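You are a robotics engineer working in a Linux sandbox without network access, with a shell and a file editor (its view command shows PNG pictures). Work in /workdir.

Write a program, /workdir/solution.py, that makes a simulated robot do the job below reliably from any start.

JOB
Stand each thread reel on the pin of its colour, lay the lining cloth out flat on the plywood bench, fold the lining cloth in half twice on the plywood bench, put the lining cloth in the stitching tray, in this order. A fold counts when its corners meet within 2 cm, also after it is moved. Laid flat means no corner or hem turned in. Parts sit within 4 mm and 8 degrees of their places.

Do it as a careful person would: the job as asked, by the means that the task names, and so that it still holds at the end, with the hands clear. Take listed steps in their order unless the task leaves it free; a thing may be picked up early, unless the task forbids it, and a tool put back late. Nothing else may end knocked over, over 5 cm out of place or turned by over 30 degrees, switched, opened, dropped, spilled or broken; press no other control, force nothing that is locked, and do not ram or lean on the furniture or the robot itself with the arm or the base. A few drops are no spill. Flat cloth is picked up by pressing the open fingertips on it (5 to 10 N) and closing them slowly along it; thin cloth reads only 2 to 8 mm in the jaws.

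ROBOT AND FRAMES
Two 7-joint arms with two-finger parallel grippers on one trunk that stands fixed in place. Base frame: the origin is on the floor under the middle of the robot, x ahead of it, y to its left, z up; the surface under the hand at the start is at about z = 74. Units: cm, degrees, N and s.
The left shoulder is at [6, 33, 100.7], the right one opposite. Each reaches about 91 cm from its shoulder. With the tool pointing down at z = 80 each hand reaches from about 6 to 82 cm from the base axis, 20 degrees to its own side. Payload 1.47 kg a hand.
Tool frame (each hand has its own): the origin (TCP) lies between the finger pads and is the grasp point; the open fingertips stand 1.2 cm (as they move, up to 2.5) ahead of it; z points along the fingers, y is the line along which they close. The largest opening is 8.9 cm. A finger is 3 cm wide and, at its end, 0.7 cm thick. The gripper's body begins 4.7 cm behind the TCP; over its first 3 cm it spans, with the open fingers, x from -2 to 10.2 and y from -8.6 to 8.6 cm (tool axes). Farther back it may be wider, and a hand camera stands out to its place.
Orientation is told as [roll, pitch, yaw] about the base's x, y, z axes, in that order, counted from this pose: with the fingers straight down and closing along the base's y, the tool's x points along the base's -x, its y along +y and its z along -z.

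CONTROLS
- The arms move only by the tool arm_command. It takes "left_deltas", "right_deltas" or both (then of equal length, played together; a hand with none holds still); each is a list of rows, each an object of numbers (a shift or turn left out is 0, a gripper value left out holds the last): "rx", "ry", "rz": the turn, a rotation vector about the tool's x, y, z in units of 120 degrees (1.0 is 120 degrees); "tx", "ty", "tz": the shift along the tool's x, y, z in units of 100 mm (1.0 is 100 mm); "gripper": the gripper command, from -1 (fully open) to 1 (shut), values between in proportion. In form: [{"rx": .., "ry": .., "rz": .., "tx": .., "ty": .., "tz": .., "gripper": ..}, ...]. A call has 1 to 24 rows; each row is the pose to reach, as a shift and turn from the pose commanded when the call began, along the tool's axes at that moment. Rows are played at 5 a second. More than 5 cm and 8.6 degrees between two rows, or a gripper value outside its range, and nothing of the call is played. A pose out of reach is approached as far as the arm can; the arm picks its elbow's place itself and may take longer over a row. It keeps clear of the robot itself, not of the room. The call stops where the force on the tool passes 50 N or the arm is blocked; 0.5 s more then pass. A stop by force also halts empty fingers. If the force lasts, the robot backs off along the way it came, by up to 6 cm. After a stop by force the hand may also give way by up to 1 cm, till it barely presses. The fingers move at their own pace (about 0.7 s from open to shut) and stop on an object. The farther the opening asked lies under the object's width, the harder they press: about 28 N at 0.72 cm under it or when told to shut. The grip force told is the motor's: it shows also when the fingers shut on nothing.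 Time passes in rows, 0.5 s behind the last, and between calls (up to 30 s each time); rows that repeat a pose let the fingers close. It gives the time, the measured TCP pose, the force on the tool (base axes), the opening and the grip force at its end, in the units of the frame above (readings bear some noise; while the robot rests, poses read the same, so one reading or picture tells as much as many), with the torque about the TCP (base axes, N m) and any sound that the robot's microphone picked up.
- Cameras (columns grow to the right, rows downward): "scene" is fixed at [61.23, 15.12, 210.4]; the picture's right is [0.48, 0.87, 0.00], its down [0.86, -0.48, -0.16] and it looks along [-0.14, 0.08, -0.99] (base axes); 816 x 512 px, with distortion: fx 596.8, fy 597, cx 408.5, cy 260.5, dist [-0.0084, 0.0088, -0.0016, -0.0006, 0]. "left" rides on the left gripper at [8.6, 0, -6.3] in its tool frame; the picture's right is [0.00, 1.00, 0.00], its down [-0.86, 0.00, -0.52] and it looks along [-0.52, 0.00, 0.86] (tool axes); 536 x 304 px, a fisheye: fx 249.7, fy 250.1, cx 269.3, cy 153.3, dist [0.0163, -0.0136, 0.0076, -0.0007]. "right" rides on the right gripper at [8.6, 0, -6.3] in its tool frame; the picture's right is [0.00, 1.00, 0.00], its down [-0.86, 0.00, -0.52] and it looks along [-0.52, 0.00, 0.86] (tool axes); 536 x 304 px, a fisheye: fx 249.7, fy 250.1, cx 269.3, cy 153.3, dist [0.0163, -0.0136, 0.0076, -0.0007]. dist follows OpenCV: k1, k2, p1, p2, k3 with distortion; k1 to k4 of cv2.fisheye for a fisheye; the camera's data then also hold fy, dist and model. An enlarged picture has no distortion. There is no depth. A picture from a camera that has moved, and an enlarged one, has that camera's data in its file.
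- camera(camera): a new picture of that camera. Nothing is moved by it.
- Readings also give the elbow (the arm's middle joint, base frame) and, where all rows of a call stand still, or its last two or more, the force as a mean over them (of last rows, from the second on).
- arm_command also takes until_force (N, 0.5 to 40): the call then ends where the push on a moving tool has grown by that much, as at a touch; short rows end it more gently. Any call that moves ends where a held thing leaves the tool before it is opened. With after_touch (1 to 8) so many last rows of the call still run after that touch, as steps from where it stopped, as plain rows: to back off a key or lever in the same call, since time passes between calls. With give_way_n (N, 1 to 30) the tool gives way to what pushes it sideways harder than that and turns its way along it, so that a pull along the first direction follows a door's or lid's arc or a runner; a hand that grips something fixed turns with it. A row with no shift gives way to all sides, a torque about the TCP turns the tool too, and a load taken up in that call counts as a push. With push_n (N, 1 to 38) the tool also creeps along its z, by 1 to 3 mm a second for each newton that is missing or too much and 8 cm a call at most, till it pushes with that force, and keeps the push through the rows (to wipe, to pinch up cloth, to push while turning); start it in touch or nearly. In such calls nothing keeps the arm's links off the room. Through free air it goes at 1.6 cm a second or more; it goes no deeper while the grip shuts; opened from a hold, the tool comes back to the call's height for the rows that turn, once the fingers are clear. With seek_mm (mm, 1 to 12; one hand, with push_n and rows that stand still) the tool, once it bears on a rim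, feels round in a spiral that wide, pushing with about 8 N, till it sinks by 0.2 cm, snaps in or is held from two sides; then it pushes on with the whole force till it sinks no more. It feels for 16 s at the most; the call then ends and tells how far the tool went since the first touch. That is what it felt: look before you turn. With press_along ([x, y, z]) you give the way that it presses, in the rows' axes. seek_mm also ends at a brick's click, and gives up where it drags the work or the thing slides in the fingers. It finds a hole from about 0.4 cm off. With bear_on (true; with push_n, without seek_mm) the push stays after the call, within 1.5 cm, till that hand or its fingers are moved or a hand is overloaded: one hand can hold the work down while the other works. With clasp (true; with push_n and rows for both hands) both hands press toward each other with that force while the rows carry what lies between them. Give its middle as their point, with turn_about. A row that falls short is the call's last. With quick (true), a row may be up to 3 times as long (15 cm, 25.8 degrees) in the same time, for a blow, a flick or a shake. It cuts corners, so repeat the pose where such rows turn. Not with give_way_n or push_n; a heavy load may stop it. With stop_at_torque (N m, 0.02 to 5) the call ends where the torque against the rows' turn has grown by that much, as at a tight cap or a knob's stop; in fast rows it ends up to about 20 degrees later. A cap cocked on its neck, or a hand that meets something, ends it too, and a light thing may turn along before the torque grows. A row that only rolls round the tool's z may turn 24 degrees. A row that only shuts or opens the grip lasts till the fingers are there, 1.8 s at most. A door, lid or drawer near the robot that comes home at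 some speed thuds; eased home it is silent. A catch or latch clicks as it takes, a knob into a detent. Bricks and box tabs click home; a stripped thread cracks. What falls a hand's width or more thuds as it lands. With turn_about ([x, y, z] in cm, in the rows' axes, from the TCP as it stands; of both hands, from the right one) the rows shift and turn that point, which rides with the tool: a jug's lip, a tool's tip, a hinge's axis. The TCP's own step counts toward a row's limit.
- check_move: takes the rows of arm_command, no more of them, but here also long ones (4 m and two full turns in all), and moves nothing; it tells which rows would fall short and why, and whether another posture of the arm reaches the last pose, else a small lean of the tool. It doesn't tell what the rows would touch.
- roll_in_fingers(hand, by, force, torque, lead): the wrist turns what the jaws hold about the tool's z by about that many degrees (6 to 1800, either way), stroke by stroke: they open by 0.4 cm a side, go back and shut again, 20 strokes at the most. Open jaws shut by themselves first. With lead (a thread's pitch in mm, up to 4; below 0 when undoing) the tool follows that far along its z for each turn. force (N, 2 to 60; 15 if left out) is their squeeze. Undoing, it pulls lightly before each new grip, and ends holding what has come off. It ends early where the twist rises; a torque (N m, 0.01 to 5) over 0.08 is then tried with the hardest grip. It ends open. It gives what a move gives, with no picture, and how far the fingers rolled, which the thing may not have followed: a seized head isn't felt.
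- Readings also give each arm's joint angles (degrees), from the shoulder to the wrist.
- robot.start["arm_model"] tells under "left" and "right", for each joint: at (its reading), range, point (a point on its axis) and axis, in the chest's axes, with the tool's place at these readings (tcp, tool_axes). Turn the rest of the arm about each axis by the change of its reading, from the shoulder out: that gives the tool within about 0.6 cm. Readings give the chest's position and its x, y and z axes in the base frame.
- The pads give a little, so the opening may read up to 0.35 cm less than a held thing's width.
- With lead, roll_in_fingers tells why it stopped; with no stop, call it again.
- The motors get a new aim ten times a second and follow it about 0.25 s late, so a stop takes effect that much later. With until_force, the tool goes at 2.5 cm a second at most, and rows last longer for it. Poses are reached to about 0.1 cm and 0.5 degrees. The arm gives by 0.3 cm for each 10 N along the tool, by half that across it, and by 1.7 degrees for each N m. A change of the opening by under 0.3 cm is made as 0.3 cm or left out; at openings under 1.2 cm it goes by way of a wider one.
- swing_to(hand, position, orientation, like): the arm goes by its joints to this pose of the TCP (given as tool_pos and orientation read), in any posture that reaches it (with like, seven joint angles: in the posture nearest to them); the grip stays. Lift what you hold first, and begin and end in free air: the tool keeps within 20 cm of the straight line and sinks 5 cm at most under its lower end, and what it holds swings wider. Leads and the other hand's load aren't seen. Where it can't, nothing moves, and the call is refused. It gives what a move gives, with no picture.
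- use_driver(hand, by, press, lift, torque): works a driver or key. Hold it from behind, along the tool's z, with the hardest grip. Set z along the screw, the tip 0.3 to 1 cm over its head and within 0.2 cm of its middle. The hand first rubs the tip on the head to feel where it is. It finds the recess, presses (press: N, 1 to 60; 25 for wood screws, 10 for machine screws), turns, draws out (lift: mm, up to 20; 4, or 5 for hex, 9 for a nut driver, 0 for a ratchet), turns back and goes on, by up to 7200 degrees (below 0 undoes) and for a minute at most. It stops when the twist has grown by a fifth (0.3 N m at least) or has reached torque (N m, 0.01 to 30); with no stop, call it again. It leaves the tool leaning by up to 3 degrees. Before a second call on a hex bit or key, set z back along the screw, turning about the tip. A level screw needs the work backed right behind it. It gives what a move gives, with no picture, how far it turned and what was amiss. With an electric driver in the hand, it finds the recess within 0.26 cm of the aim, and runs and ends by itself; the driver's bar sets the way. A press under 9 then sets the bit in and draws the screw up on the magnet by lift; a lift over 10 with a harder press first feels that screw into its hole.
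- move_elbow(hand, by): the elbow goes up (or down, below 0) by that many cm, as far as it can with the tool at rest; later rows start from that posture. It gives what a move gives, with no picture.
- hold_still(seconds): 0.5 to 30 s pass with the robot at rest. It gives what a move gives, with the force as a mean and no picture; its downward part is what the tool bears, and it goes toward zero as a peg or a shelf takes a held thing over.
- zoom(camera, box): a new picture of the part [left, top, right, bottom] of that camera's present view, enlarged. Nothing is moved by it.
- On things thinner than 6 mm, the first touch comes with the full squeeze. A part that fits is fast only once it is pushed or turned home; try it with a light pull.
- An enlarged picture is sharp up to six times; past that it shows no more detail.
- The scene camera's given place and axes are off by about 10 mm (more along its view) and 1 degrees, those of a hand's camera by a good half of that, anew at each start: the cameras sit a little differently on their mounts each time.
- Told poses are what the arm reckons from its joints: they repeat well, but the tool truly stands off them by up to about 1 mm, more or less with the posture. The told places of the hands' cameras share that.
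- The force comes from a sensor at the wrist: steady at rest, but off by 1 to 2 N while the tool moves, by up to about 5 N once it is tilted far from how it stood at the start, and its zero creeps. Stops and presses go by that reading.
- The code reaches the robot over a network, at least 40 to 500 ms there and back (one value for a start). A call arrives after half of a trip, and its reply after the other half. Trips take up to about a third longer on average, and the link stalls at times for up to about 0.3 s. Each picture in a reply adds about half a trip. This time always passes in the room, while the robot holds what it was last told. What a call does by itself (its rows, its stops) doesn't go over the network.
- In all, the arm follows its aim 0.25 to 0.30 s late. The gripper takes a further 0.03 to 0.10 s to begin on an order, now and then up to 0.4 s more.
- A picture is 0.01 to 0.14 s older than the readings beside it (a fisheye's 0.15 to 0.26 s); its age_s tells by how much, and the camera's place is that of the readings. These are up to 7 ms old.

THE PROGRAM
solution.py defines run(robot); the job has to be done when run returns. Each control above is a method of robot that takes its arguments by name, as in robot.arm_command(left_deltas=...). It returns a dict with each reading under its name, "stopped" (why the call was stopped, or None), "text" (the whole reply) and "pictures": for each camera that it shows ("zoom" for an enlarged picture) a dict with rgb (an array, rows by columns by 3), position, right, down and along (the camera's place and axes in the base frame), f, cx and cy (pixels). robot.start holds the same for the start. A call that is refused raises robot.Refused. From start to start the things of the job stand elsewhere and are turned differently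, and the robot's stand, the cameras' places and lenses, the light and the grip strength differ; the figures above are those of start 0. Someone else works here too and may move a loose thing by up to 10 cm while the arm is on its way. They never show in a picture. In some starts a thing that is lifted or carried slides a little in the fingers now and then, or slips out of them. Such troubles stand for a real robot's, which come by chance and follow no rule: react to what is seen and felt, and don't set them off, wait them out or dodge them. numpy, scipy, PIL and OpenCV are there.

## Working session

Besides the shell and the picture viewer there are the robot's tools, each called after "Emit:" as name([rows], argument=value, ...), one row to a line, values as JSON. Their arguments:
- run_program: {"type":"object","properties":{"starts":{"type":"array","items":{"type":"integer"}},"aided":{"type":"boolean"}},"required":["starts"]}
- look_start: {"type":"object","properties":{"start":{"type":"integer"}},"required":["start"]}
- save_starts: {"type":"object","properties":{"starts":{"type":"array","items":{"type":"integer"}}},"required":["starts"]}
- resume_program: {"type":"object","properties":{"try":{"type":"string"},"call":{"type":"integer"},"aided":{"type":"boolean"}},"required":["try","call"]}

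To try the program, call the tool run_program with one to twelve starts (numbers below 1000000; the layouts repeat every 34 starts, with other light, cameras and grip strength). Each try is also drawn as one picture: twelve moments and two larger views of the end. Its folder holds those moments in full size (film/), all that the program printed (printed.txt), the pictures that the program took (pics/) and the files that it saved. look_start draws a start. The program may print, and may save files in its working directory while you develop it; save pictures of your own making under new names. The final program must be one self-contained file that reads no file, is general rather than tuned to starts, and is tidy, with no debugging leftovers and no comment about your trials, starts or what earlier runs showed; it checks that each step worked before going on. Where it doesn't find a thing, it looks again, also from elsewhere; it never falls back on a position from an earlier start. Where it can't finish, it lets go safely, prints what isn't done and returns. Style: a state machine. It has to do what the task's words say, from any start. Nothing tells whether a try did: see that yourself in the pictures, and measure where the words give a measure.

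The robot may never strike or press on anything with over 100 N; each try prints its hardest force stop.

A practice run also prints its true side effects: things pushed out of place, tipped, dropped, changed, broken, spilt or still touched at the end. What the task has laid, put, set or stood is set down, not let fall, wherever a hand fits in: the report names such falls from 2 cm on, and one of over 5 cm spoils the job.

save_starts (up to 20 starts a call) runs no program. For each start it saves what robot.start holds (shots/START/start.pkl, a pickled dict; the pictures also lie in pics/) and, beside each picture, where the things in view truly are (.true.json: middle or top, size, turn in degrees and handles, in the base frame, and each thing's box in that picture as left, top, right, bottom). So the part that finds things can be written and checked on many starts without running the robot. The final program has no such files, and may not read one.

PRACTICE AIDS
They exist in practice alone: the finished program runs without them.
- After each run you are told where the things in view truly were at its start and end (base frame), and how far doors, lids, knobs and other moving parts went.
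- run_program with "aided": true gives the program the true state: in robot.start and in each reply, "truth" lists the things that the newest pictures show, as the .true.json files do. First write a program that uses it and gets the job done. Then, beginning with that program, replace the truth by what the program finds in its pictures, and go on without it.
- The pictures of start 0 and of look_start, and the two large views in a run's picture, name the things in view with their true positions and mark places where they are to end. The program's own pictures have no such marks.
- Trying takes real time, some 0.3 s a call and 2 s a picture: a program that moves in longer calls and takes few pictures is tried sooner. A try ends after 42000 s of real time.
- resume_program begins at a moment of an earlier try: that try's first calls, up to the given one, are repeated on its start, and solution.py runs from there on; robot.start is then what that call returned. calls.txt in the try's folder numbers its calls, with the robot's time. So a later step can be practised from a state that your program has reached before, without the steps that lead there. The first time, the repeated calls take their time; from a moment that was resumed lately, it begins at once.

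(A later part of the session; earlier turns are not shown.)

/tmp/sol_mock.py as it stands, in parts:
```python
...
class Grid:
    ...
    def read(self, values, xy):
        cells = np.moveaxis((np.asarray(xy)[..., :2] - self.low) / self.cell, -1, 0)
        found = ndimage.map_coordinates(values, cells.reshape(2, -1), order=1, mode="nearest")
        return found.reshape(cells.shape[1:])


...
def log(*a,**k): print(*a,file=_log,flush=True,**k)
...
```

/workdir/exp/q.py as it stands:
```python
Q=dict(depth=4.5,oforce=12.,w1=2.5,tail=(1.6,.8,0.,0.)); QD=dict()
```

View /workdir/tmp/a.png

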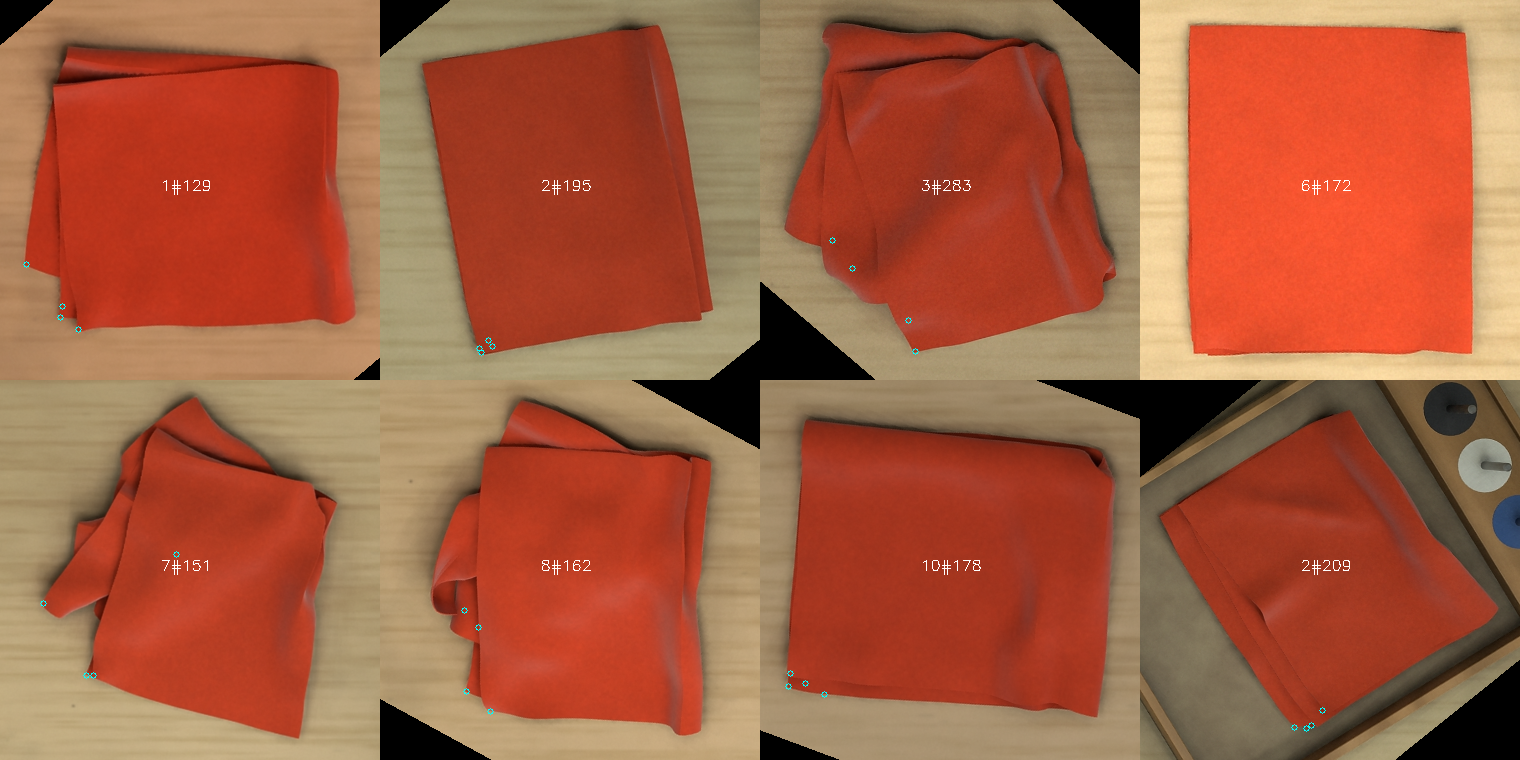

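```bash
cd /workdir; cat > dev/f2log.py <<'EOF'
import sys,re
run=sys.argv[1]; name=sys.argv[2]
for a in sys.argv[3:]:
    st,_,k=a.partition(':'); k=int(k or 0)
    L=open(f'/workdir/runs/{run}_start{st}/log.txt').read().split('\n')
    I=[i for i,l in enumerate(L) if l.startswith('STATE '+name)][k]; print('==',a)
    for l in L[I+1:]:
        if l.startswith('STATE'): break
        l=re.sub(r'real \d+ cpu \d+\] ','',l); l=re.sub(r' T\[.*?\]','',l); l=re.sub(r' +',' ',l)
        if 'swing' in l or 'taken' in l: continue
        print(l[:230])
EOF
python dev/f2log.py 055 fold_again 1 2 3 7 8
```

```text
== 1
 #115 [252.2s arm_c L [40.1 13.52 82.95] h0 l[-16. -0.] w7.96 F[-0.2 0.1 -0.4] R [24.39 13.33 82.74] h181 l[7. 0.] w7.96 F[-0.2 0.6 0.3]
 C 23.7,35.0,74.8 23.5,35.1,74.1 23.8,-8.4,74.1 23.5,-8.3,74.1 0.51 74.8
 #116 [255.2s arm_c {'until_force': 15.0} L [39.98 13.59 77.66] h1 l[-16. -0.] w7.96 F[ 0. 0.2 -0.2] R [24.38 13.32 77.51] h181 l[7. 0.] w7.96 F[0. 0.1 0.4]
 C 23.7,35.0,74.8 23.5,35.1,74.1 23.8,-8.4,74.1 23.5,-8.3,74.1 0.51 74.8
 #117 [256.5s arm_c L [40.05 13.56 76.06] h1 l[-16. -0.] w7.99 F[-2.3 0.7 5.9] R [24.45 13.48 75.82] h180 l[7. 0.] w7.99 F[0.2 0. 4.3]
 C 23.7,35.0,74.8 23.5,35.1,74.1 23.8,-8.4,74.1 23.5,-8.3,74.1 0.51 74.8
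 #118 [257.3s arm_c L [40.13 13.47 75.99] h1 l[-16. 0.] w8.1 F[-3.5 1.7 11.2] R [24.48 13.52 75.7 ] h180 l[ 7. -0.] w8.21 F[-1.2 -3. 13.3]
 C 23.7,35.0,74.8 23.5,35.1,74.1 23.8,-8.3,74.1 23.5,-8.2,74.1 0.51 74.8
 #119 [266.4s arm_c L [40.24 13.57 77.43] h1 l[-16. 0.] w0.63 F[-2.5 0.2 0.4] R [24.38 13.42 77.36] h180 l[ 7. -0.] w0.3 F[2.4 0.3 1.7]
 C 23.2,31.2,74.9 23.2,31.7,74.1 24.6,-5.6,74.6 23.3,-4.4,74.1 0.44 77.1
 PINCH right spot [24.6 13.4] in 91 ridge True open 8.0 F 18.0 h181 lean [7. 0.] -> w 0.3
 PINCH left spot [39.59 13.54] in 91 ridge True open 8.0 F 12.0 h1 lean [-16. -0.] -> w 0.63
 TRAIL hands 2 dir -89 run 29 right [28.08 5.46 74.92] h181 l[ 7. 20.] left [43.07 5.6 75.14] h1 l[-16. 20.]
 #120 [271.5s arm_c L [43.5 35.16 97.18] h0 l[-16. -0.] w0.63 F[-3. -0.3 -0.1] R [27.45 34.47 97.1 ] h180 l[11. 11.] w0.3 F[ 2.4 0.3 -0.1]
 C 26.4,37.0,77.7 26.7,35.8,76.0 30.2,33.7,74.2 27.8,35.9,75.6 0.06 96.9
 #121 [275.4s arm_c L [43.71 12.67 80.21] h0 l[-16. 20.] w0.63 F[-2.4 -0.4 -0.1] R [27.73 12.69 80.02] h181 l[ 7. 20.] w0.3 F[ 1.8 -0.1 0.2]
 C 25.9,29.7,74.9 26.8,31.1,74.2 30.6,33.4,74.1 27.5,30.7,74.1 0.24 79.8
 #122 [279.5s arm_c {'until_force': 15.0} L [43.77 4.89 77.36] h0 l[-16. 20.] w0.63 F[-2.2 0.3 0.2] R [27.78 4.7 77.23] h180 l[ 7. 20.] w0.3 F[1.9 1. 2. ]
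 C 25.9,22.8,74.9 26.8,24.1,74.2 30.5,26.5,74.1 27.5,23.9,74.1 0.25 77.0
 #123 [281.7s arm_c L [43.79 3.78 77.96] h1 l[-16. 20.] w3.48 F[-0.6 0.1 0. ] R [27.74 3.6 77.66] h181 l[ 7. 20.] w3.48 F[-0.1 -0.2 -0.1]
 C 25.4,22.3,75.0 26.3,23.6,74.1 30.1,26.1,74.1 27.1,23.5,74.1 0.26 77.1
 #124 [283.9s arm_c L [43.7 3.72 91.04] h0 l[-16. 20.] w3.48 F[-0.4 -0.2 -0.1] R [27.78 3.58 91.1 ] h181 l[ 7. 20.] w3.48 F[-0.3 0.1 0.2]
 C 25.4,22.3,75.0 26.3,23.6,74.1 30.1,26.1,74.1 27.1,23.5,74.1 0.27 77.0
== 2
 #182 [416.2s arm_c L [51.08 6.51 82.68] h1 l[-7. -0.] w7.99 F[ 0.1 -0.4 0. ] R [32.01 6.44 82.56] h1 l[0. 0.] w7.99 F[0.3 0.4 0.3]
 C 31.9,-12.4,75.4 31.4,25.1,74.9 31.3,24.9,74.3 31.9,-11.7,75.1 0.51 75.4
 #183 [419.0s arm_c {'until_force': 15.0} L [50.96 6.63 77.52] h1 l[-7. 0.] w7.99 F[ 0.3 -0.5 -0.2] R [31.93 6.37 77.36] h1 l[0. 0.] w7.99 F[-0.2 0.1 0.5]
 C 31.9,-12.4,75.4 31.4,25.1,74.9 31.3,24.9,74.3 31.9,-11.7,75.1 0.51 75.4
 #184 [420.3s arm_c L [51.09 6.48 75.83] h1 l[-7. -0.] w8.03 F[-0.2 -0.6 2.9] R [31.94 6.53 75.73] h0 l[-0. 0.] w8.07 F[-0.7 -0.8 6.8]
 C 31.8,-12.3,75.4 31.4,25.1,74.9 31.3,24.9,74.3 31.8,-11.7,75.0 0.51 75.4
 #185 [421.3s arm_c L [51.15 6.48 75.76] h1 l[-6. -0.] w8.18 F[-2.3 0.6 8.3] R [31.95 6.57 75.68] h1 l[-0. -0.] w8.25 F[-2.4 -1.8 11.5]
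 C 31.8,-12.3,75.4 31.4,25.1,74.9 31.3,24.9,74.3 31.8,-11.7,75.0 0.51 75.4
 #186 [434.6s arm_c L [51.21 6.56 77.27] h1 l[-7. -0.] w0.48 F[ 0.1 -0.5 0. ] R [31.95 6.48 77.15] h0 l[-0. -0.] w0.67 F[0.4 0.4 0.7]
 C 31.7,-8.5,75.3 31.4,21.5,74.9 31.4,21.5,74.3 31.8,-8.1,75.0 0.42 77.1
 PINCH right spot [31.92 6.42] in 91 ridge True open 8.0 F 14.0 h1 lean [0. 0.] -> w 0.67
 PINCH left spot [50.83 6.59] in 91 ridge True open 8.0 F 12.0 h1 lean [-7. -0.] -> w 0.48
 TRAIL hands 2 dir -79 run 26 right [36.9 -7.65 74.74] h11 l[-4. 20.] left [55.49 -4.19 74.8 ] h11 l[-9. 9.]
 #187 [439.0s arm_c L [51.04 21.06 93.22] h10 l[-7. -1.] w0.48 F[ 0.1 -0.5 -0.4] R [32.16 17.49 92.95] h11 l[-0. -0.] w0.63 F[0.2 0.3 0.4]
 C 33.1,15.3,75.8 31.9,19.6,75.5 31.7,19.3,75.4 32.6,16.5,76.1 0.06 92.8
 #188 [442.6s arm_c L [54.5 3.31 80.07] h11 l[-9. 8.] w0.48 F[-0.2 -0.6 -0.1] R [35.6 -0.57 79.91] h10 l[-3. 20.] w0.63 F[ 0.3 -0.3 0.1]
 C 32.7,12.1,74.1 32.7,14.4,75.0 32.3,14.1,74.4 33.2,13.0,74.1 0.22 79.6
 #189 [446.8s arm_c {'until_force': 15.0} L [55.79 -4.55 77.26] h11 l[-9. 9.] w0.52 F[-0.2 0. 1.3] R [37.08 -8.44 77.05] h11 l[-4. 20.] w0.63 F[0.1 0.4 0.6]
 C 34.0,6.2,74.1 33.7,7.0,74.9 33.5,7.0,74.4 34.4,6.5,74.1 0.23 77.1
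 #190 [448.9s arm_c L [56.04 -5.54 77.39] h11 l[-9. 8.] w3.44 F[ 0.1 -0.6 -0.2] R [37.22 -9.44 77.62] h11 l[-4. 20.] w3.44 F[-0.1 0.2 0.6]
 C 34.0,6.2,74.1 33.8,7.2,75.1 33.5,7.0,74.5 34.4,6.5,74.1 0.25 76.5
 #191 [452.0s arm_c L [56.08 -5.52 90.9 ] h10 l[-9. 9.] w3.44 F[-0.1 -0.6 -0.3] R [37.29 -9.47 90.96] h10 l[-4. 19.] w3.44 F[0. 0.4 0.1]
 C 34.0,6.2,74.1 33.8,7.2,75.1 33.5,7.0,74.5 34.4,6.5,74.1 0.25 76.5
== 3
 #270 [605.4s arm_c L [45.49 11.54 83.07] h-1 l[-8. -0.] w6.95 F[ 0.8 -0.2 0.8] R [26.99 12.09 82.92] h-2 l[-0. -0.] w6.95 F[0.6 0.4 0.5]
 C 26.1,-6.7,74.4 28.4,31.0,74.1 27.5,30.2,74.9 25.9,-6.2,75.1 0.5 76.0
 #271 [608.1s arm_c {'until_force': 15.0} L [45.62 11.62 77.67] h-1 l[-7. 0.] w6.95 F[0.4 0.3 0.5] R [26.97 12.05 77.6 ] h-1 l[-0. -0.] w6.95 F[0.6 0.3 0.8]
 C 26.1,-6.7,74.4 28.4,31.0,74.1 27.5,30.2,74.9 25.9,-6.2,75.1 0.5 76.0
 #272 [609.3s arm_c L [45.71 11.56 76.13] h-1 l[-7. 0.] w7.0 F[-0.4 0.2 4.6] R [26.88 12.15 76.07] h-2 l[ 0. -0.] w7.0 F[-0.2 -0.1 4.9]
 C 26.1,-6.7,74.5 28.4,31.0,74.1 27.5,30.2,74.9 26.0,-6.2,75.2 0.5 75.9
 #273 [610.6s arm_c L [45.76 11.51 76.1 ] h-1 l[-6. 0.] w7.08 F[-2.3 0.6 8.9] R [26.89 12.27 75.97] h-2 l[ 0. -0.] w7.19 F[-2.6 -3.2 16. ]
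 C 26.1,-6.7,74.5 28.4,31.0,74.1 27.5,30.2,74.9 26.0,-6.1,75.2 0.5 75.9
 #274 [623.4s arm_c L [45.69 11.55 77.39] h-2 l[-7. 0.] w0.53 F[0.5 0.6 0.6] R [26.85 12.08 77.19] h-2 l[-0. 0.] w0.24 F[1.1 0.7 2. ]
 C 27.8,-5.6,74.5 29.8,30.3,74.1 27.5,27.1,74.9 28.3,-5.2,75.3 0.44 76.4
 PINCH right spot [26.92 12.08] in 88 ridge True open 7.0 F 18.0 h-2 lean [ 0. -0.] -> w 0.24
 PINCH left spot [45.37 11.59] in 88 ridge True open 7.0 F 12.0 h-2 lean [-7. 0.] -> w 0.53
 TRAIL hands 2 dir -72 run 27 right [37.06 -6.36 74.62] h18 l[-3. 9.] left [54.57 -0.5 74.8 ] h18 l[-10. 7.]
 #275 [627.6s arm_c L [46.2 25.56 94.9 ] h18 l[-7. -2.] w0.53 F[0.2 0.1 0.2] R [28.39 19.6 94.74] h18 l[ 0. -0.] w0.2 F[0.3 0.3 0. ]
 C 40.8,14.4,74.6 35.9,20.3,74.1 28.8,21.4,76.3 32.1,17.1,75.7 0.12 93.7
 #276 [631.2s arm_c L [52.58 6.84 80.18] h19 l[-9. 7.] w0.53 F[-0.2 0. 0. ] R [34.65 0.84 79.85] h18 l[-3. 10.] w0.2 F[0.4 0.8 0.2]
 C 40.9,14.0,74.1 37.1,18.5,74.1 30.1,15.1,74.6 32.7,15.3,74.1 0.26 79.0
 #277 [635.2s arm_c {'until_force': 15.0} L [54.93 -0.82 77.41] h18 l[-10. 7.] w0.48 F[-0.2 1.7 4.7] R [37.18 -6.73 77.06] h18 l[-3. 9.] w0.2 F[0.3 0.8 1.7]
 C 41.1,14.9,74.1 38.9,13.3,74.1 32.4,8.2,74.7 35.0,8.9,74.2 0.29 76.8
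 #278 [637.2s arm_c L [55.24 -1.83 77.25] h19 l[-10. 7.] w3.52 F[0.6 0.4 0.6] R [37.52 -7.71 77.25] h18 l[-3. 9.] w3.48 F[0.5 0.7 0.4]
 C 41.1,14.9,74.1 38.9,13.3,74.1 32.5,8.4,74.5 34.9,9.0,74.2 0.3 76.9
 #279 [639.4s arm_c L [55.31 -1.73 91.07] h19 l[-10. 7.] w3.52 F[0.1 0.1 0.8] R [37.5 -7.77 91.07] h19 l[-3. 9.] w3.48 F[0.3 0.5 0.5]
 C 41.1,14.9,74.1 38.9,13.3,74.1 32.5,8.4,74.5 34.9,9.0,74.2 0.3 76.9
== 7
 #138 [295.7s arm_c L [33.34 5.54 82.86] h-0 l[-0. 0.] w7.03 F[-0.6 0.2 0.5] R [51.86 5.55 83.27] h-0 l[-16. 0.] w7.0 F[-0.3 -0.5 -0.2]
 C 32.1,24.6,74.1 31.8,-13.1,74.1 31.8,-13.4,74.1 32.4,24.0,74.8 0.51 74.8
 #139 [298.4s arm_c {'until_force': 15.0} L [33.38 5.51 77.64] h0 l[-0. 0.] w7.03 F[ 0.1 -0.2 0.5] R [51.83 5.5 77.93] h0 l[-16. -0.] w7.0 F[-0.1 -0.3 -0.7]
 C 32.1,24.6,74.1 31.8,-13.1,74.1 31.8,-13.4,74.1 32.4,24.0,74.8 0.51 74.8
 #140 [300.2s arm_c L [33.39 5.45 76.02] h-0 l[ 0. -0.] w7.03 F[-0.1 0.2 5.4] R [51.91 5.59 76.3 ] h0 l[-16. -0.] w7.03 F[-1.5 -0.8 3.8]
 C 32.0,24.5,74.1 31.8,-13.1,74.1 31.8,-13.4,74.1 32.3,23.9,74.8 0.5 74.8
 #141 [301.1s arm_c L [33.37 5.43 75.94] h-0 l[0. 0.] w7.24 F[-1.7 1.6 12.5] R [51.9 5.62 76.27] h0 l[-16. -0.] w7.1 F[-2.7 -1.1 7.5]
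 C 32.0,24.5,74.1 31.8,-13.1,74.1 31.8,-13.4,74.1 32.3,23.9,74.8 0.5 74.8
 #142 [310.3s arm_c L [33.3 5.49 76.9 ] h-0 l[ 0. -0.] w0.88 F[0.4 0.1 2.6] R [52.03 5.54 77.17] h0 l[-16. -0.] w0.49 F[-0.8 -0.1 1.2]
 C 33.0,22.0,74.1 33.7,-11.6,74.1 33.6,-11.4,74.1 33.5,21.1,74.8 0.44 76.7
 PINCH right spot [51.36 5.53] in 90 ridge True open 7.0 F 12.0 h-0 lean [-16. 0.] -> w 0.49
 PINCH left spot [33.33 5.53] in 90 ridge True open 7.0 F 14.0 h-0 lean [ 0. -0.] -> w 0.88
 TRAIL hands 2 dir -100 run 26 right [59.16 -6.99 75.14] h-10 l[-12. 22.] left [41.4 -3.85 74.74] h-10 l[ 3. 20.]
 #143 [315.1s arm_c L [45.99 21.95 93.35] h-10 l[-0. -0.] w0.21 F[-0.1 0. 0.5] R [63.28 17.59 93.68] h-10 l[11. 27.] w0.45 F[-0.9 -1. -0.9]
 C 51.7,24.5,74.1 55.1,8.4,74.1 47.9,20.5,74.1 49.1,20.7,74.3 0.16 92.6
 #144 [319.4s arm_c L [42.73 3.3 79.92] h-10 l[ 4. 20.] w0.21 F[-0.1 0.4 0.6] R [61.08 0.1 80.21] h-10 l[-12. 22.] w0.45 F[-0.9 -0.7 -1.1]
 C 53.6,23.5,74.1 55.1,8.2,74.0 46.3,18.1,74.1 46.6,19.0,75.2 0.26 79.4
 #145 [324.2s arm_c {'until_force': 15.0} L [41.15 -4.58 76.93] h-10 l[ 3. 20.] w0.21 F[0. 0.3 0.8] R [59.7 -7.89 77.49] h-10 l[-12. 23.] w0.38 F[-0.6 0.6 2.2]
 C 51.7,16.3,75.3 55.8,5.1,74.0 45.6,12.7,74.1 45.6,12.0,75.3 0.28 77.0
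 #146 [327.0s arm_c L [41.15 -5.69 77.66] h-10 l[ 3. 20.] w3.53 F[-0.1 0.1 0.7] R [59.49 -9.06 77.72] h-10 l[-12. 22.] w3.43 F[-0.6 -0.4 -1. ]
 C 51.7,16.3,75.3 55.8,5.1,74.0 45.6,12.7,74.1 45.6,12.1,75.3 0.28 77.0
 #147 [329.8s arm_c L [41.02 -5.67 90.99] h-10 l[ 3. 20.] w3.53 F[-0.4 0.1 0.6] R [59.45 -8.86 91. ] h-10 l[-12. 22.] w3.43 F[-0.9 -0.4 -1.1]
 C 51.7,16.3,75.3 55.8,5.1,74.0 45.6,12.7,74.1 45.6,12.1,75.3 0.28 77.0
== 8
 #149 [340.5s arm_c L [49.38 10.28 83.23] h-1 l[-16. 0.] w6.96 F[0.3 0.1 0.3] R [30.09 10.57 83.04] h-1 l[0. 0.] w7.05 F[0.8 0.2 0. ]
 C 29.7,-8.5,75.1 29.8,28.4,74.3 29.3,29.2,74.3 29.4,-8.2,74.1 0.51 75.2
 #150 [343.5s arm_c {'until_force': 15.0} L [49.35 10.28 77.9 ] h-1 l[-16. 0.] w6.96 F[0.2 0.1 0.1] R [30.04 10.44 77.6 ] h-1 l[0. 0.] w7.05 F[0.3 0.5 0.2]
 C 29.7,-8.5,75.1 29.8,28.4,74.3 29.3,29.2,74.3 29.4,-8.2,74.1 0.51 75.2
 #151 [344.9s arm_c L [49.46 10.28 76.32] h-1 l[-16. 0.] w6.99 F[-0.5 0.3 4.2] R [30.03 10.55 75.98] h-0 l[ 0. -0.] w7.08 F[-0.8 -0.1 4.7]
 C 29.7,-8.5,75.1 29.8,28.4,74.3 29.3,29.2,74.3 29.4,-8.2,74.1 0.51 75.2
 #152 [346.6s arm_c L [49.56 10.17 76.26] h-1 l[-16. 0.] w7.08 F[-2.7 1.4 10.4] R [30.13 10.75 75.93] h-0 l[0. 0.] w7.05 F[ 0. -0.6 13.1]
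 C 29.3,-7.9,75.1 29.8,28.2,74.3 29.3,29.0,74.3 29.1,-7.7,74.2 0.51 75.2
 #153 [356.8s arm_c L [49.62 10.34 77.19] h-1 l[-16. 0.] w0.63 F[-0.4 0.6 0.3] R [29.98 10.4 76.75] h-0 l[ 0. -0.] w1.35 F[1. 0.4 0.4]
 C 30.5,-5.8,75.1 30.4,25.6,74.2 30.1,27.2,74.5 30.3,-5.8,74.3 0.43 76.4
 PINCH right spot [30.05 10.48] in 89 ridge True open 7.0 F 18.0 h-1 lean [ 0. -0.] -> w 1.35
 PINCH left spot [48.89 10.28] in 89 ridge True open 7.0 F 12.0 h-1 lean [-16. 0.] -> w 0.63
 TRAIL hands 2 dir -91 run 27 right [29.5 -2.41 74.74] h-1 l[ 0. 20.] left [48.35 -2.61 75.03] h-1 l[-16. 10.]
 #154 [361.3s arm_c L [49.32 24.48 94.81] h-1 l[-16. 0.] w0.63 F[-0.1 0.2 0. ] R [29.79 24.68 94.48] h-0 l[ 0. -0.] w1.35 F[0.5 0.3 0.3]
 C 31.1,21.2,75.5 30.4,24.7,77.4 37.4,24.5,76.3 36.7,17.5,74.1 0.11 93.9
 #155 [365.1s arm_c L [49.1 5. 80.19] h-1 l[-16. 10.] w0.63 F[-0.2 0.3 0.1] R [29.52 4.77 79.87] h-1 l[ 0. 20.] w1.35 F[ 0.1 0.3 -0.2]
 C 31.0,20.7,74.1 30.1,20.0,74.3 37.5,21.8,76.1 36.6,17.5,74.0 0.25 79.5
 #156 [369.4s arm_c {'until_force': 15.0} L [48.91 -3.11 77.32] h-1 l[-16. 10.] w0.69 F[-0.1 0.4 1.1] R [29.43 -3.21 77.11] h-1 l[ 0. 20.] w1.35 F[-0.4 0.8 -0.6]
 C 31.8,14.5,74.1 30.3,12.7,74.2 38.2,14.5,75.7 36.8,13.6,74.1 0.25 77.5
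 #157 [371.5s arm_c L [49.07 -3.95 77.65] h-0 l[-16. 10.] w3.48 F[0.2 0.1 0. ] R [29.55 -4.21 77.58] h-1 l[ 0. 20.] w3.51 F[-0.2 0.8 -0.4]
 C 31.8,14.5,74.1 30.3,12.7,74.1 38.1,14.7,75.6 36.8,13.6,74.1 0.26 77.3
 #158 [374.5s arm_c L [49.07 -3.99 90.92] h-0 l[-16. 10.] w3.48 F[0.4 0.4 0.2] R [29.51 -4.24 90.96] h-0 l[-0. 20.] w3.51 F[-0.1 0.5 -0.4]
 C 31.8,14.5,74.1 30.3,12.7,74.1 38.1,14.7,75.6 36.8,13.6,74.1 0.26 77.3
```

```bash
cd /workdir; ls; ls -lt exp | head -40; ls runs | cut -d_ -f1 | uniq -c | tail -22 | tr '\n' ' '; ls old; cat dev/z.sh dev/last.sh exp/res.py
```

```text
__pycache__
build.sh
dev
exp
joints.jsonl
log.txt
old
pics
runs
shots
solution.py
src
start0
tmp
total 180
-rw-r--r-- 1 agent agent  555 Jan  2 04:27 x11.py
-rw-r--r-- 1 agent agent 4404 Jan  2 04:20 dbg.py
-rw-r--r-- 1 agent agent   67 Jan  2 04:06 q.py
-rw-r--r-- 1 agent agent 1575 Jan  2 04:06 z11.py
-rw-r--r-- 1 agent agent 2433 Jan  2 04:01 z8.py
-rw-r--r-- 1 agent agent 1642 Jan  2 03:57 z10.py
-rw-r--r-- 1 agent agent 1435 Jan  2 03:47 z9.py
-rw-r--r-- 1 agent agent 1542 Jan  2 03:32 z7.py
-rw-r--r-- 1 agent agent  473 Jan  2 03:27 z6.py
-rw-r--r-- 1 agent agent 1152 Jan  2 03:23 z5.py
-rw-r--r-- 1 agent agent 1921 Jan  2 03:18 zlib.py
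-rw-r--r-- 1 agent agent  340 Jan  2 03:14 z2.py
-rw-r--r-- 1 agent agent  340 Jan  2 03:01 z4.py
-rw-r--r-- 1 agent agent 1273 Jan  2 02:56 z3.py
-rw-r--r-- 1 agent agent 1471 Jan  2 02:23 z1.py
-rw-r--r-- 1 agent agent 4901 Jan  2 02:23 res.py
-rw-r--r-- 1 agent agent  826 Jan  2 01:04 x10.py
-rw-r--r-- 1 agent agent  933 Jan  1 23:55 x9.py
-rw-r--r-- 1 agent agent  863 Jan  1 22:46 x8.py
-rw-r--r-- 1 agent agent 1153 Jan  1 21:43 x7.py
-rw-r--r-- 1 agent agent 2176 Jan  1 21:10 y9.py
-rw-r--r-- 1 agent agent 3363 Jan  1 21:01 y8.py
-rw-r--r-- 1 agent agent 2302 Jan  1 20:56 y7.py
-rw-r--r-- 1 agent agent 3398 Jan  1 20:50 y6.py
-rw-r--r-- 1 agent agent 3981 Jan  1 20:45 y5.py
-rw-r--r-- 1 agent agent 1245 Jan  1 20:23 y4.py
-rw-r--r-- 1 agent agent 2823 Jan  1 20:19 y1.py
-rw-r--r-- 1 agent agent 1811 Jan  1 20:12 y3.py
-rw-r--r-- 1 agent agent 1385 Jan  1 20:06 y2.py
-rw-r--r-- 1 agent agent  920 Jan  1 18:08 x6.py
-rw-r--r-- 1 agent agent 5146 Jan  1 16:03 x5.py
-rw-r--r-- 1 agent agent  679 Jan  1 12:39 x3.py
-rw-r--r-- 1 agent agent 1678 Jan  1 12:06 x4.py
-rw-r--r-- 1 agent agent 4339 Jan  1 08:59 x2.py
-rw-r--r-- 1 agent agent  886 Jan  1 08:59 quick.py
-rw-r--r-- 1 agent agent   95 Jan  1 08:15 reelonly.py
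-rw-r--r-- 1 agent agent  507 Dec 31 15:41 x1.py
-rw-r--r-- 1 agent agent 6170 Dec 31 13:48 e3.py
-rw-r--r-- 1 agent agent 1887 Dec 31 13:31 e2.py
     12 034      12 035       1 036       1 037       1 038       1 039       1 040       1 041       1 042       1 043       1 044       1 045       1 046       1 047       1 048       1 049       1 050       1 051       1 052       1 053       1 054      12 055 exp1
src1
src_008
src_010
src_014
src_015
src_016
src_032
src_033
src_036
src_054
#!/bin/bash
cd /workdir; echo "Q=dict($1); QD=dict($2)" > exp/q.py; ./build.sh exp/dbg.py exp/res.py exp/zlib.py exp/q.py exp/${3:-z2}.py
#!/bin/bash
cd /workdir; d=$(ls -d runs/* | tail -1); echo $d $(date +%H:%M); grep -E "PINCH|LOOK|SETB|CRASH|Error|NOTE" $d/log.txt | sed -E 's/(uneven \S+ folds \S+).*/\1/' | cut -c1-170 | uniq | tail -${1:-12}; cp $d/sheet.png tmp/a.png

MOMENTS={'035_54:214': {'cams': {'scene': [[0.22043299486759615, -0.3550772660483711, 0.4424832158203254, 0.3586561301137584, 0.9675744669912706, -0.2493565285961421, 0.18512200081490748], [4.8948140144348145, 0.16216659545898438, -0.2533144950866699]], 'left': [[-0.3166910548586453, -0.052669923252704115, -0.13637172590731061, -0.03439784764310739, 0.33912569828910283, -0.11908812813830288, -0.02241302763852047], [5.0126800537109375, 0.1750936508178711, -0.3259315490722656]], 'right': [[0.05265500485750687, -0.044130326772984424, 0.8306796474143948, -0.3712822376145223, -0.33639716904266276, 0.7187610584525779, 0.16710556901437476], [4.993870258331299, 0.1497044563293457, -0.32964658737182617]]}, 'corner': [25.0, -57.5], 'tray': [53.54815093109147, -31.50142484233475, 252.96919265753937], 'board': [46.5, 39.5, 168.0], 't': 482.4}, '035_93:182': {'cams': {'scene': [[0.3304476358904907, 0.4821248492656807, 0.6748902995162331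, -0.7970148308191853, -0.28327399554543947, 1.3024038164120548, 0.17090015247492568], [4.947845458984375, 0.062131404876708984, -0.22957468032836914]], 'left': [[-0.3341664546879177, -0.06779566708673448, -0.42858091340537013, 0.20196311324037455, 0.09625833235748868, 0.31010081627975833, 0.10623061454298302], [4.894869327545166, 0.17612934112548828, -0.31287240982055664]], 'right': [[-0.10783043936141506, -0.4654520571298064, -0.31974551706459503, -0.6503885457080771, 0.7161676675657503, 0.8608204052150289, 0.2663308356065447], [5.006730556488037, 0.14884567260742188, -0.3067302703857422]]}, 'corner': [20.0, -62.0], 'tray': [61.83581770681502, -39.402380207342716, 259.39223174898507], 'board': [42.5, 36.0, 177.0], 't': 405.1}, '035_60:223': {'cams': {'scene': [[0.2623246521691955, 0.22589984466121704, -0.9395831283048236, 0.2208688826663211, 0.5018837729529452, 0.8493368858364111, -0.3095966169731269], [4.940126895904541, 0.10668420791625977, -0.2602829933166504]], 'left': [[0.13383782101050937, 0.05730362698435521, -0.3509025584765231, -0.2655622674539136, -0.18251522915648102, 0.1249647923205012, 0.07610065348861456], [5.003892421722412, 0.0912485122680664, -0.2682638168334961]], 'right': [[0.1800994165433404, 0.4267138758923428, -0.6678846027655043, -0.3067255119769834, -0.2968606091902107, -0.1324664398179537, -0.3721987553171732], [5.111556053161621, 0.09255123138427734, -0.2601323127746582]]}, 'corner': [25.0, -52.5], 'tray': [57.654865588575525, -25.647869967590292, 322.39335213053846], 'board': [44.0, 45.5, 165.0], 't': 539.0}, '035_37:221': {'cams': {'scene': [[-0.382197112594392, 0.21391488216668605, 1.0899340621468359, 0.3084475458441536, -0.45352104741728466, 0.2471589259263505, 0.1903622730041885], [5.11423921585083, 0.1639547348022461, -0.32277345657348633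]], 'left': [[-0.7579496202425925, -0.15082317279107657, 0.7454969797859736, -0.3091608158584396, 0.30661266037242696, -0.0445626257116484, 0.14412680795408225], [5.064444065093994, 0.12851905822753906, -0.3019247055053711]], 'right': [[-0.06213441340877511, -0.42575417543977434, 0.18233479940542777, -0.4197535976632633, 0.432260238918482, -0.2904259111195321, -0.3694437339128486], [5.01716423034668, 0.21227359771728516, -0.3352069854736328]]}, 'corner': [20.0, -57.5], 'tray': [56.37475762472631, -28.984090347678954, 21.698425303003155], 'board': [39.5, 39.5, 0.0], 't': 519.9}}
class _Proxy:
    def __init__(s,r,start): s._r,s.start=r,start
    def __getattr__(s,k): return getattr(s._r,k)
def resumed(robot):
    st=dict(robot.start); st.update(robot.hold_still(seconds=.5)); pics={}
    for c in('left','right','scene'):
        r=robot.camera(camera=c); pics[c]=r['pictures'][c]
    st['pictures']=pics; st['truth']=r.get('truth',[])
    name=min(MOMENTS,key=lambda k:abs(MOMENTS[k]['t']+2-st['time_s'])); M=MOMENTS[name]; log('MOMENT',name,st['time_s'])
    global find_bench,_t0
    _t0=_time.time()
    fb=find_bench; find_bench=lambda v:np.array(M['corner'])
    j=Job(_Proxy(robot,st)); p=j.place; find_bench=fb
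    for c,(e,w) in M['cams'].items(): p.cameras[c].error=np.array(e); p.cameras[c].wood=np.array(w,np.float32)
    p.doubt=0.; p.tray=Frame(np.array(M['tray'][:2]),M['tray'][2]); p.board=M['board'] and Frame(np.array(M['board'][:2]),M['board'][2])
    for t in truth(j.body,'stitching tray'):
        if 'centre' in t and length(np.array(t['centre'][:2])-p.tray.centre)>1.5: log('TRAY MOVED',t)
    for c,t in zip(COLOURS,truth(j.body,'thread reel')):
        if t['centre'][2]>78.5: p.seated=set(COLOURS)
        else: p.standing[c]=np.array(t['centre'])+[0,0,2.8]
    _json.dump({k:v for k,v in M.items() if k!='t'},open('calib.json','w'))
    j.begin_cloth(); _cloth[0]=1
    return name,j
def CT(j): return np.array(cloth_truth(j.body)['own_corners'])
def run(robot):
    try: experiment(*resumed(robot))
    except _Watchdog: print('WATCHDOG')
    except Exception: log('CRASH',_tb.format_exc()); print(_tb.format_exc()[-600:])
```

```bash
cd /workdir; cut -c1-260 /tmp/m2.txt | tail -36; cut -c1-220 /tmp/m3.txt | tail -36
```

```text
0 | 20 y43 free 1,-2 | Setback('NOFOLD')
1 | 20 y14 free 3,1 | f1D n1 [34. 13.]/90 free2 l[0, 0](3s) | f2 n8 [38.  5.]/-10 free4 l[16, 7](7s) | D r l0 top84 sw62(1s)
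2 | 25 y4 free 1,-1 | f1D n1 [41.  6.]/82 free2 l[0, 0](3s) | f2 n4 [43.  4.]/12 free7 l[7, 16](5s) | D r l0 top84 sw19(0s)
3 | 20 y11 free 2,-1 | f1D n1 [34. 11.]/90 free2 l[0, 42](3s) | f2 n2 [42.  7.]/20 free9 l[7, 16](3s) | D r l0 top88 sw2(0s)
4 | 25 y18 free 2,-1 | f1D n2 [41. 16.]/74 free1 l[7, 0](2s) | Setback('NOFOLD')
5 | 20 y8 free 3,0 | f1D n1 [40.  9.]/90 free5 l[7, 0](2s) | f2 n1 [44.  1.]/30 free6 l[7, 16](2s) | D r l16 top89 sw14(0s)
6 | 20 y11 free 7,4 | f1D n1 [42. 11.]/90 free4 l[0, 0](2s) | f2 n3 [36.  1.]/10 free5 l[7, 16](4s) | D l l0 top84 sw-2(0s)
7 | 20 y6 free 3,0 | f1D n1 [46.  5.]/90 free-0 l[0, 7](3s) | f2 n8 [44.  3.]/20 free6 l[7, 16](8s) | D r l0 top84 sw-26(0s)
8 | 25 y10 free 2,-1 | f1D n1 [37.  8.]/90 free2 l[28, 16](2s) | Setback('NOFOLD')
9 | 25 y6 free 5,3 | f1D n1 [43.  4.]/90 free4 l[0, 0](2s) | f2 n2 [51.  0.]/0 free9 l[16, 7](2s) | D r l0 top84 sw16(0s)
10 | 20 y13 free 4,2 | f1D n1 [42. 11.]/90 free4 l[0, 0](2s) | f2 n1 [42.  3.]/0 free7 l[7, 16](2s) | D r l0 top84 sw19(0s)
11 | 20 y15 free 2,-0 | f1D n1 [32. 13.]/90 free3 l[0, 0](2s) | f2 n6 [36. 13.]/10 free5 l[7, 16](5s) | D l l0 top84 sw23(0s)
12 | 25 y7 free 3,-0 | f1D n1 [43.  1.]/90 free7 l[0, 0](1s) | f2 n1 [43.  1.]/0 free9 l[7, 16](1s) | D r l16 top85 sw79(0s)
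13 | 25 y16 free 5,2 | f1D n1 [41. 14.]/90 free3 l[0, 0](1s) | f2 n1 [51.  8.]/0 free7 l[16, 7](1s) | D l l0 top84 sw6(0s)
14 | 25 y17 free 1,-1 | f1D n1 [39.  8.]/90 free5 l[0, 0](2s) | f2 n2 [47.  6.]/0 free5 l[16, 7](2s) | D r l0 top84 sw47(1s)
15 | 20 y4 free 4,1 | f1D n1 [44.  5.]/90 free0 l[0, 16](3s) | f2 n7 [42. -1.]/20 free5 l[7, 16](6s) | D r l0 top84 sw-17(0s)
16 | 25 y11 free 2,-1 | f1D n1 [37. 10.]/90 free1 l[7, 0](1s) | Setback('NOFOLD')
17 | 25 y10 free 3,-0 | f1D n1 [41.  8.]/98 free0 l[7, 0](3s) | f2 n1 [45.  4.]/8 free7 l[7, 16](1s) | D r l0 top84 sw1(0s)
18 | 25 y8 free 1,-1 | f1D n1 [37.  7.]/90 free0 l[0, 42](2s) | f2 n6 [39. -1.]/-10 free3 l[7, 16](6s) | D r l0 top88 sw73(0s)
19 | 25 y18 free 5,2 | f1D n1 [41. 16.]/90 free4 l[0, 0](2s) | f2 n2 [45.  8.]/0 free5 l[0, 16](4s) | D r l0 top84 sw22(0s)
20 | 25 y9 free 3,2 | f1D n1 [41. 11.]/82 free2 l[0, 0](2s) | f2 n7 [55.  7.]/2 free10 l[16, 7](7s) | D r l0 top84 sw-19(0s)
21 | 25 y18 free 3,0 | f1D n1 [43. 16.]/90 free3 l[0, 0](2s) | f2 n3 [43.  8.]/0 free7 l[7, 16](4s) | D r l0 top84 sw41(0s)
22 | 25 y5 free 4,3 | f1D n1 [41.  2.]/90 free4 l[0, 0](2s) | f2 n1 [43.  0.]/0 free9 l[7, 16](1s) | D r l0 top84 sw21(0s)
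23 | 20 y4 free 1,-1 | Setback('NOFOLD')
24 | 25 y8 free 3,2 | f1D n1 [43.  6.]/90 free3 l[0, 0](1s) | f2 n3 [47.  6.]/20 free10 l[7, 16](3s) | D r l0 top84 sw0(0s)
25 | 20 y3 free 7,5 | f1D n1 [44.  2.]/90 free3 l[0, 0](2s) | f2 n9 [56.  8.]/0 free12 l[16, 7](7s) | D r l0 top84 sw-10(1s)
26 | 25 y18 free 2,-1 | f1D n1 [41. 16.]/82 free3 l[0, 0](1s) | f2 n3 [41.  6.]/-8 free5 l[7, 16](4s) | D r l0 top84 sw60(0s)
27 | 25 y10 free 3,-0 | f1D n1 [43. 10.]/90 free-0 l[0, 0](2s) | f2 n9 [55.  6.]/0 free7 l[16, 7](8s) | D r l0 top84 sw-1(0s)
28 | 20 y16 free 3,1 | f1D n1 [32. 16.]/90 free2 l[0, 0](2s) | Setback('NOFOLD')
29 | 20 y13 free 1,-2 | f1D n1 [34.  7.]/90 free5 l[0, 28](3s) | f2 n6 [32. -5.]/0 free3 l[16, 7](4s) | D r l0 top84 sw50(1s)
30 | 20 y19 free 2,-1 | f1D n2 [46. 20.]/90 free-1 l[0, 42](2s) | f2 n1 [58. 18.]/0 free9 l[7, 7](5s) | D l l0 top84 sw-6(0s)
31 | 25 y4 free 4,1 | f1D n1 [43.  1.]/98 free3 l[0, 16](3s) | f2 n9 [45.  3.]/28 free7 l[0, 16](8s) | D r l0 top84 sw-15(0s)
32 | 25 y28 free 2,-1 | f1D n3 [39. 28.]/98 free-1 l[0, 42](2s) | f2 n1 [49. 26.]/8 free7 l[0, 28](1s) | D l l0 top88 sw-1(0s)
33 | 25 y18 free 5,2 | f1D n1 [41. 18.]/90 free2 l[0, 0](2s) | Setback('NOFOLD')
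0 | 20 y43 free 1,-2 | far2@2 x62 dir-4(8s) | near2@180 x31 dir180 BLIND(7s) | left2@176 x31 dir180 BLIND(8s) | right2@-90 x62 dir-4(9s)
1 | 20 y14 free 3,1 | far2@-0 x21 dir-180(4s) | near2@180 x21 dir-180(1s) | left2@90 x21 dir180(2s) | right2@-90 x21 dir180(2s)
2 | 25 y4 free 1,-1 | far2@8 x27 dir-176(4s) | near2@-172 x27 dir-176(1s) | left2@98 x27 dir-176(1s) | right2@-82 x27 dir-176(1s)
3 | 20 y11 free 2,-1 | far2@10 x21 dir-180(3s) | near2@-172 x21 dir-180(1s) | left2@98 x21 dir-180(1s) | right2@-82 x21 dir180(1s)
4 | 25 y18 free 2,-1 | far2@6 x26 dir180(2s) | near2@-176 x26 dir180(1s) | left2@8 x26 dir180(2s) | right2@-86 x26 dir180(1s)
5 | 20 y8 free 3,0 | far2@18 x22 dir-176(2s) | near2@-164 x22 dir-176(2s) | left2@106 x22 dir-176(1s) | right2@-74 x22 dir-176(1s)
6 | 20 y11 free 7,4 | far2@0 x21 dir-180(3s) | near2@180 x21 dir180(1s) | left2@90 x21 dir180(1s) | right2@-90 x21 dir180(2s)
7 | 20 y6 free 3,0 | far2@-4 x20 dir176(4s) | near2@176 x20 dir176(1s) | left2@172 x20 dir176(2s) | right2@-94 x20 dir176(2s)
8 | 25 y10 free 2,-1 | far2@0 x26 dir180(3s) | near2@180 x26 dir180(1s) | left2@176 x26 dir180(2s) | right2@-90 x26 dir180(1s)
9 | 25 y6 free 5,3 | far2@-0 x26 dir180(2s) | near2@180 x26 dir180(1s) | left2@90 x26 dir180(1s) | right2@-90 x26 dir180(2s)
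10 | 20 y13 free 4,2 | far2@-0 x21 dir180(2s) | near2@180 x21 dir180(1s) | left2@90 x21 dir180(1s) | right2@-90 x21 dir180(2s)
11 | 20 y15 free 2,-0 | far2@4 x22 dir-176(3s) | near2@-176 x22 dir-176(1s) | left2@8 x22 dir-176(2s) | right2@-86 x22 dir-176(3s)
12 | 25 y7 free 3,-0 | far2@10 x26 dir180(2s) | near2@-172 x26 dir180(1s) | left2@98 x26 dir180(1s) | right2@-82 x26 dir180(1s)
13 | 25 y16 free 5,2 | far2@0 x26 dir180(2s) | near2@180 x26 dir180(2s) | left2@176 x26 dir180(2s) | right2@-90 x26 dir180(2s)
14 | 25 y17 free 1,-1 | far2@6 x26 dir180(3s) | near2@-176 x26 dir180(2s) | left2@8 x26 dir180(2s) | right2@-86 x26 dir180(1s)
15 | 20 y4 free 4,1 | far2@-0 x21 dir180(3s) | near2@-178 x21 dir180(2s) | left2@90 x21 dir180(2s) | right2@-90 x21 dir180(2s)
16 | 25 y11 free 2,-1 | far2@0 x27 dir-176(2s) | near2@180 x27 dir-176(1s) | left2@176 x27 dir-176(1s) | right2@-90 x27 dir-176(1s)
17 | 25 y10 free 3,-0 | far2@0 x26 dir180(3s) | near2@180 x26 dir180(2s) | left2@176 x26 dir180(3s) | right2@-90 x26 dir180(2s)
18 | 25 y8 free 1,-1 | far2@4 x26 dir180(4s) | near2@-176 x26 dir180(1s) | left2@92 x26 dir180(1s) | right2@-86 x26 dir180(1s)
19 | 25 y18 free 5,2 | far2@-0 x26 dir180(3s) | near2@180 x26 dir180(1s) | left2@176 x26 dir180(2s) | right2@-90 x26 dir180(1s)
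20 | 25 y9 free 3,2 | far2@-0 x26 dir180(2s) | near2@180 x26 dir180(1s) | left2@90 x26 dir180(1s) | right2@-90 x26 dir180(1s)
21 | 25 y18 free 3,0 | far2@6 x27 dir-176(2s) | near2@-176 x27 dir-176(1s) | left2@8 x27 dir-176(2s) | right2@-86 x27 dir-176(1s)
22 | 25 y5 free 4,3 | far2@-0 x26 dir180(3s) | near2@180 x26 dir180(1s) | left2@90 x26 dir180(1s) | right2@-90 x26 dir-180(2s)
23 | 20 y4 free 1,-1 | far2@6 x22 dir-176(3s) | near2@-176 x22 dir-176(1s) | left2@92 x20 dir176(2s) | right2@-86 x22 dir-176(2s)
24 | 25 y8 free 3,2 | far2@4 x26 dir180(2s) | near2@-176 x26 dir180(1s) | left2@8 x26 dir180(2s) | right2@-86 x26 dir180(1s)
25 | 20 y3 free 7,5 | far2@-0 x21 dir180(2s) | near2@180 x21 dir180(1s) | left2@90 x21 dir180(1s) | right2@-90 x21 dir180(2s)
26 | 25 y18 free 2,-1 | far2@-0 x26 dir180(2s) | near2@180 x26 dir180(1s) | left2@176 x26 dir180(1s) | right2@-90 x26 dir180(1s)
27 | 25 y10 free 3,-0 | far2@0 x26 dir180(3s) | near2@180 x26 dir180(1s) | left2@176 x26 dir180(1s) | right2@-90 x26 dir180(1s)
28 | 20 y16 free 3,1 | far2@0 x21 dir180(2s) | near2@180 x21 dir180(1s) | left2@176 x21 dir180(2s) | right2@-90 x21 dir180(2s)
29 | 20 y13 free 1,-2 | far2@-4 x21 dir180(3s) | near2@176 x21 dir180(1s) | left2@172 x21 dir180(2s) | right2@-94 x21 dir180(2s)
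30 | 20 y19 free 2,-1 | far2@6 x22 dir-176(2s) | near2@-176 x22 dir-176(1s) | left2@8 x22 dir-176(2s) | right2@-86 x22 dir-176(1s)
31 | 25 y4 free 4,1 | far2@-0 x26 dir180(4s) | near2@180 x26 dir180(1s) | left2@176 x26 dir180(2s) | right2@-90 x26 dir180(1s)
32 | 25 y28 free 2,-1 | far2@6 x27 dir-176(3s) | near2@-176 x27 dir-176(1s) | left2@8 x27 dir-176(3s) | right2@-86 x27 dir-176(2s)
33 | 25 y18 free 5,2 | far2@-0 x26 dir180(2s) | near2@180 x26 dir180(1s) | left2@176 x26 dir180(1s) | right2@-90 x26 dir180(1s)
```

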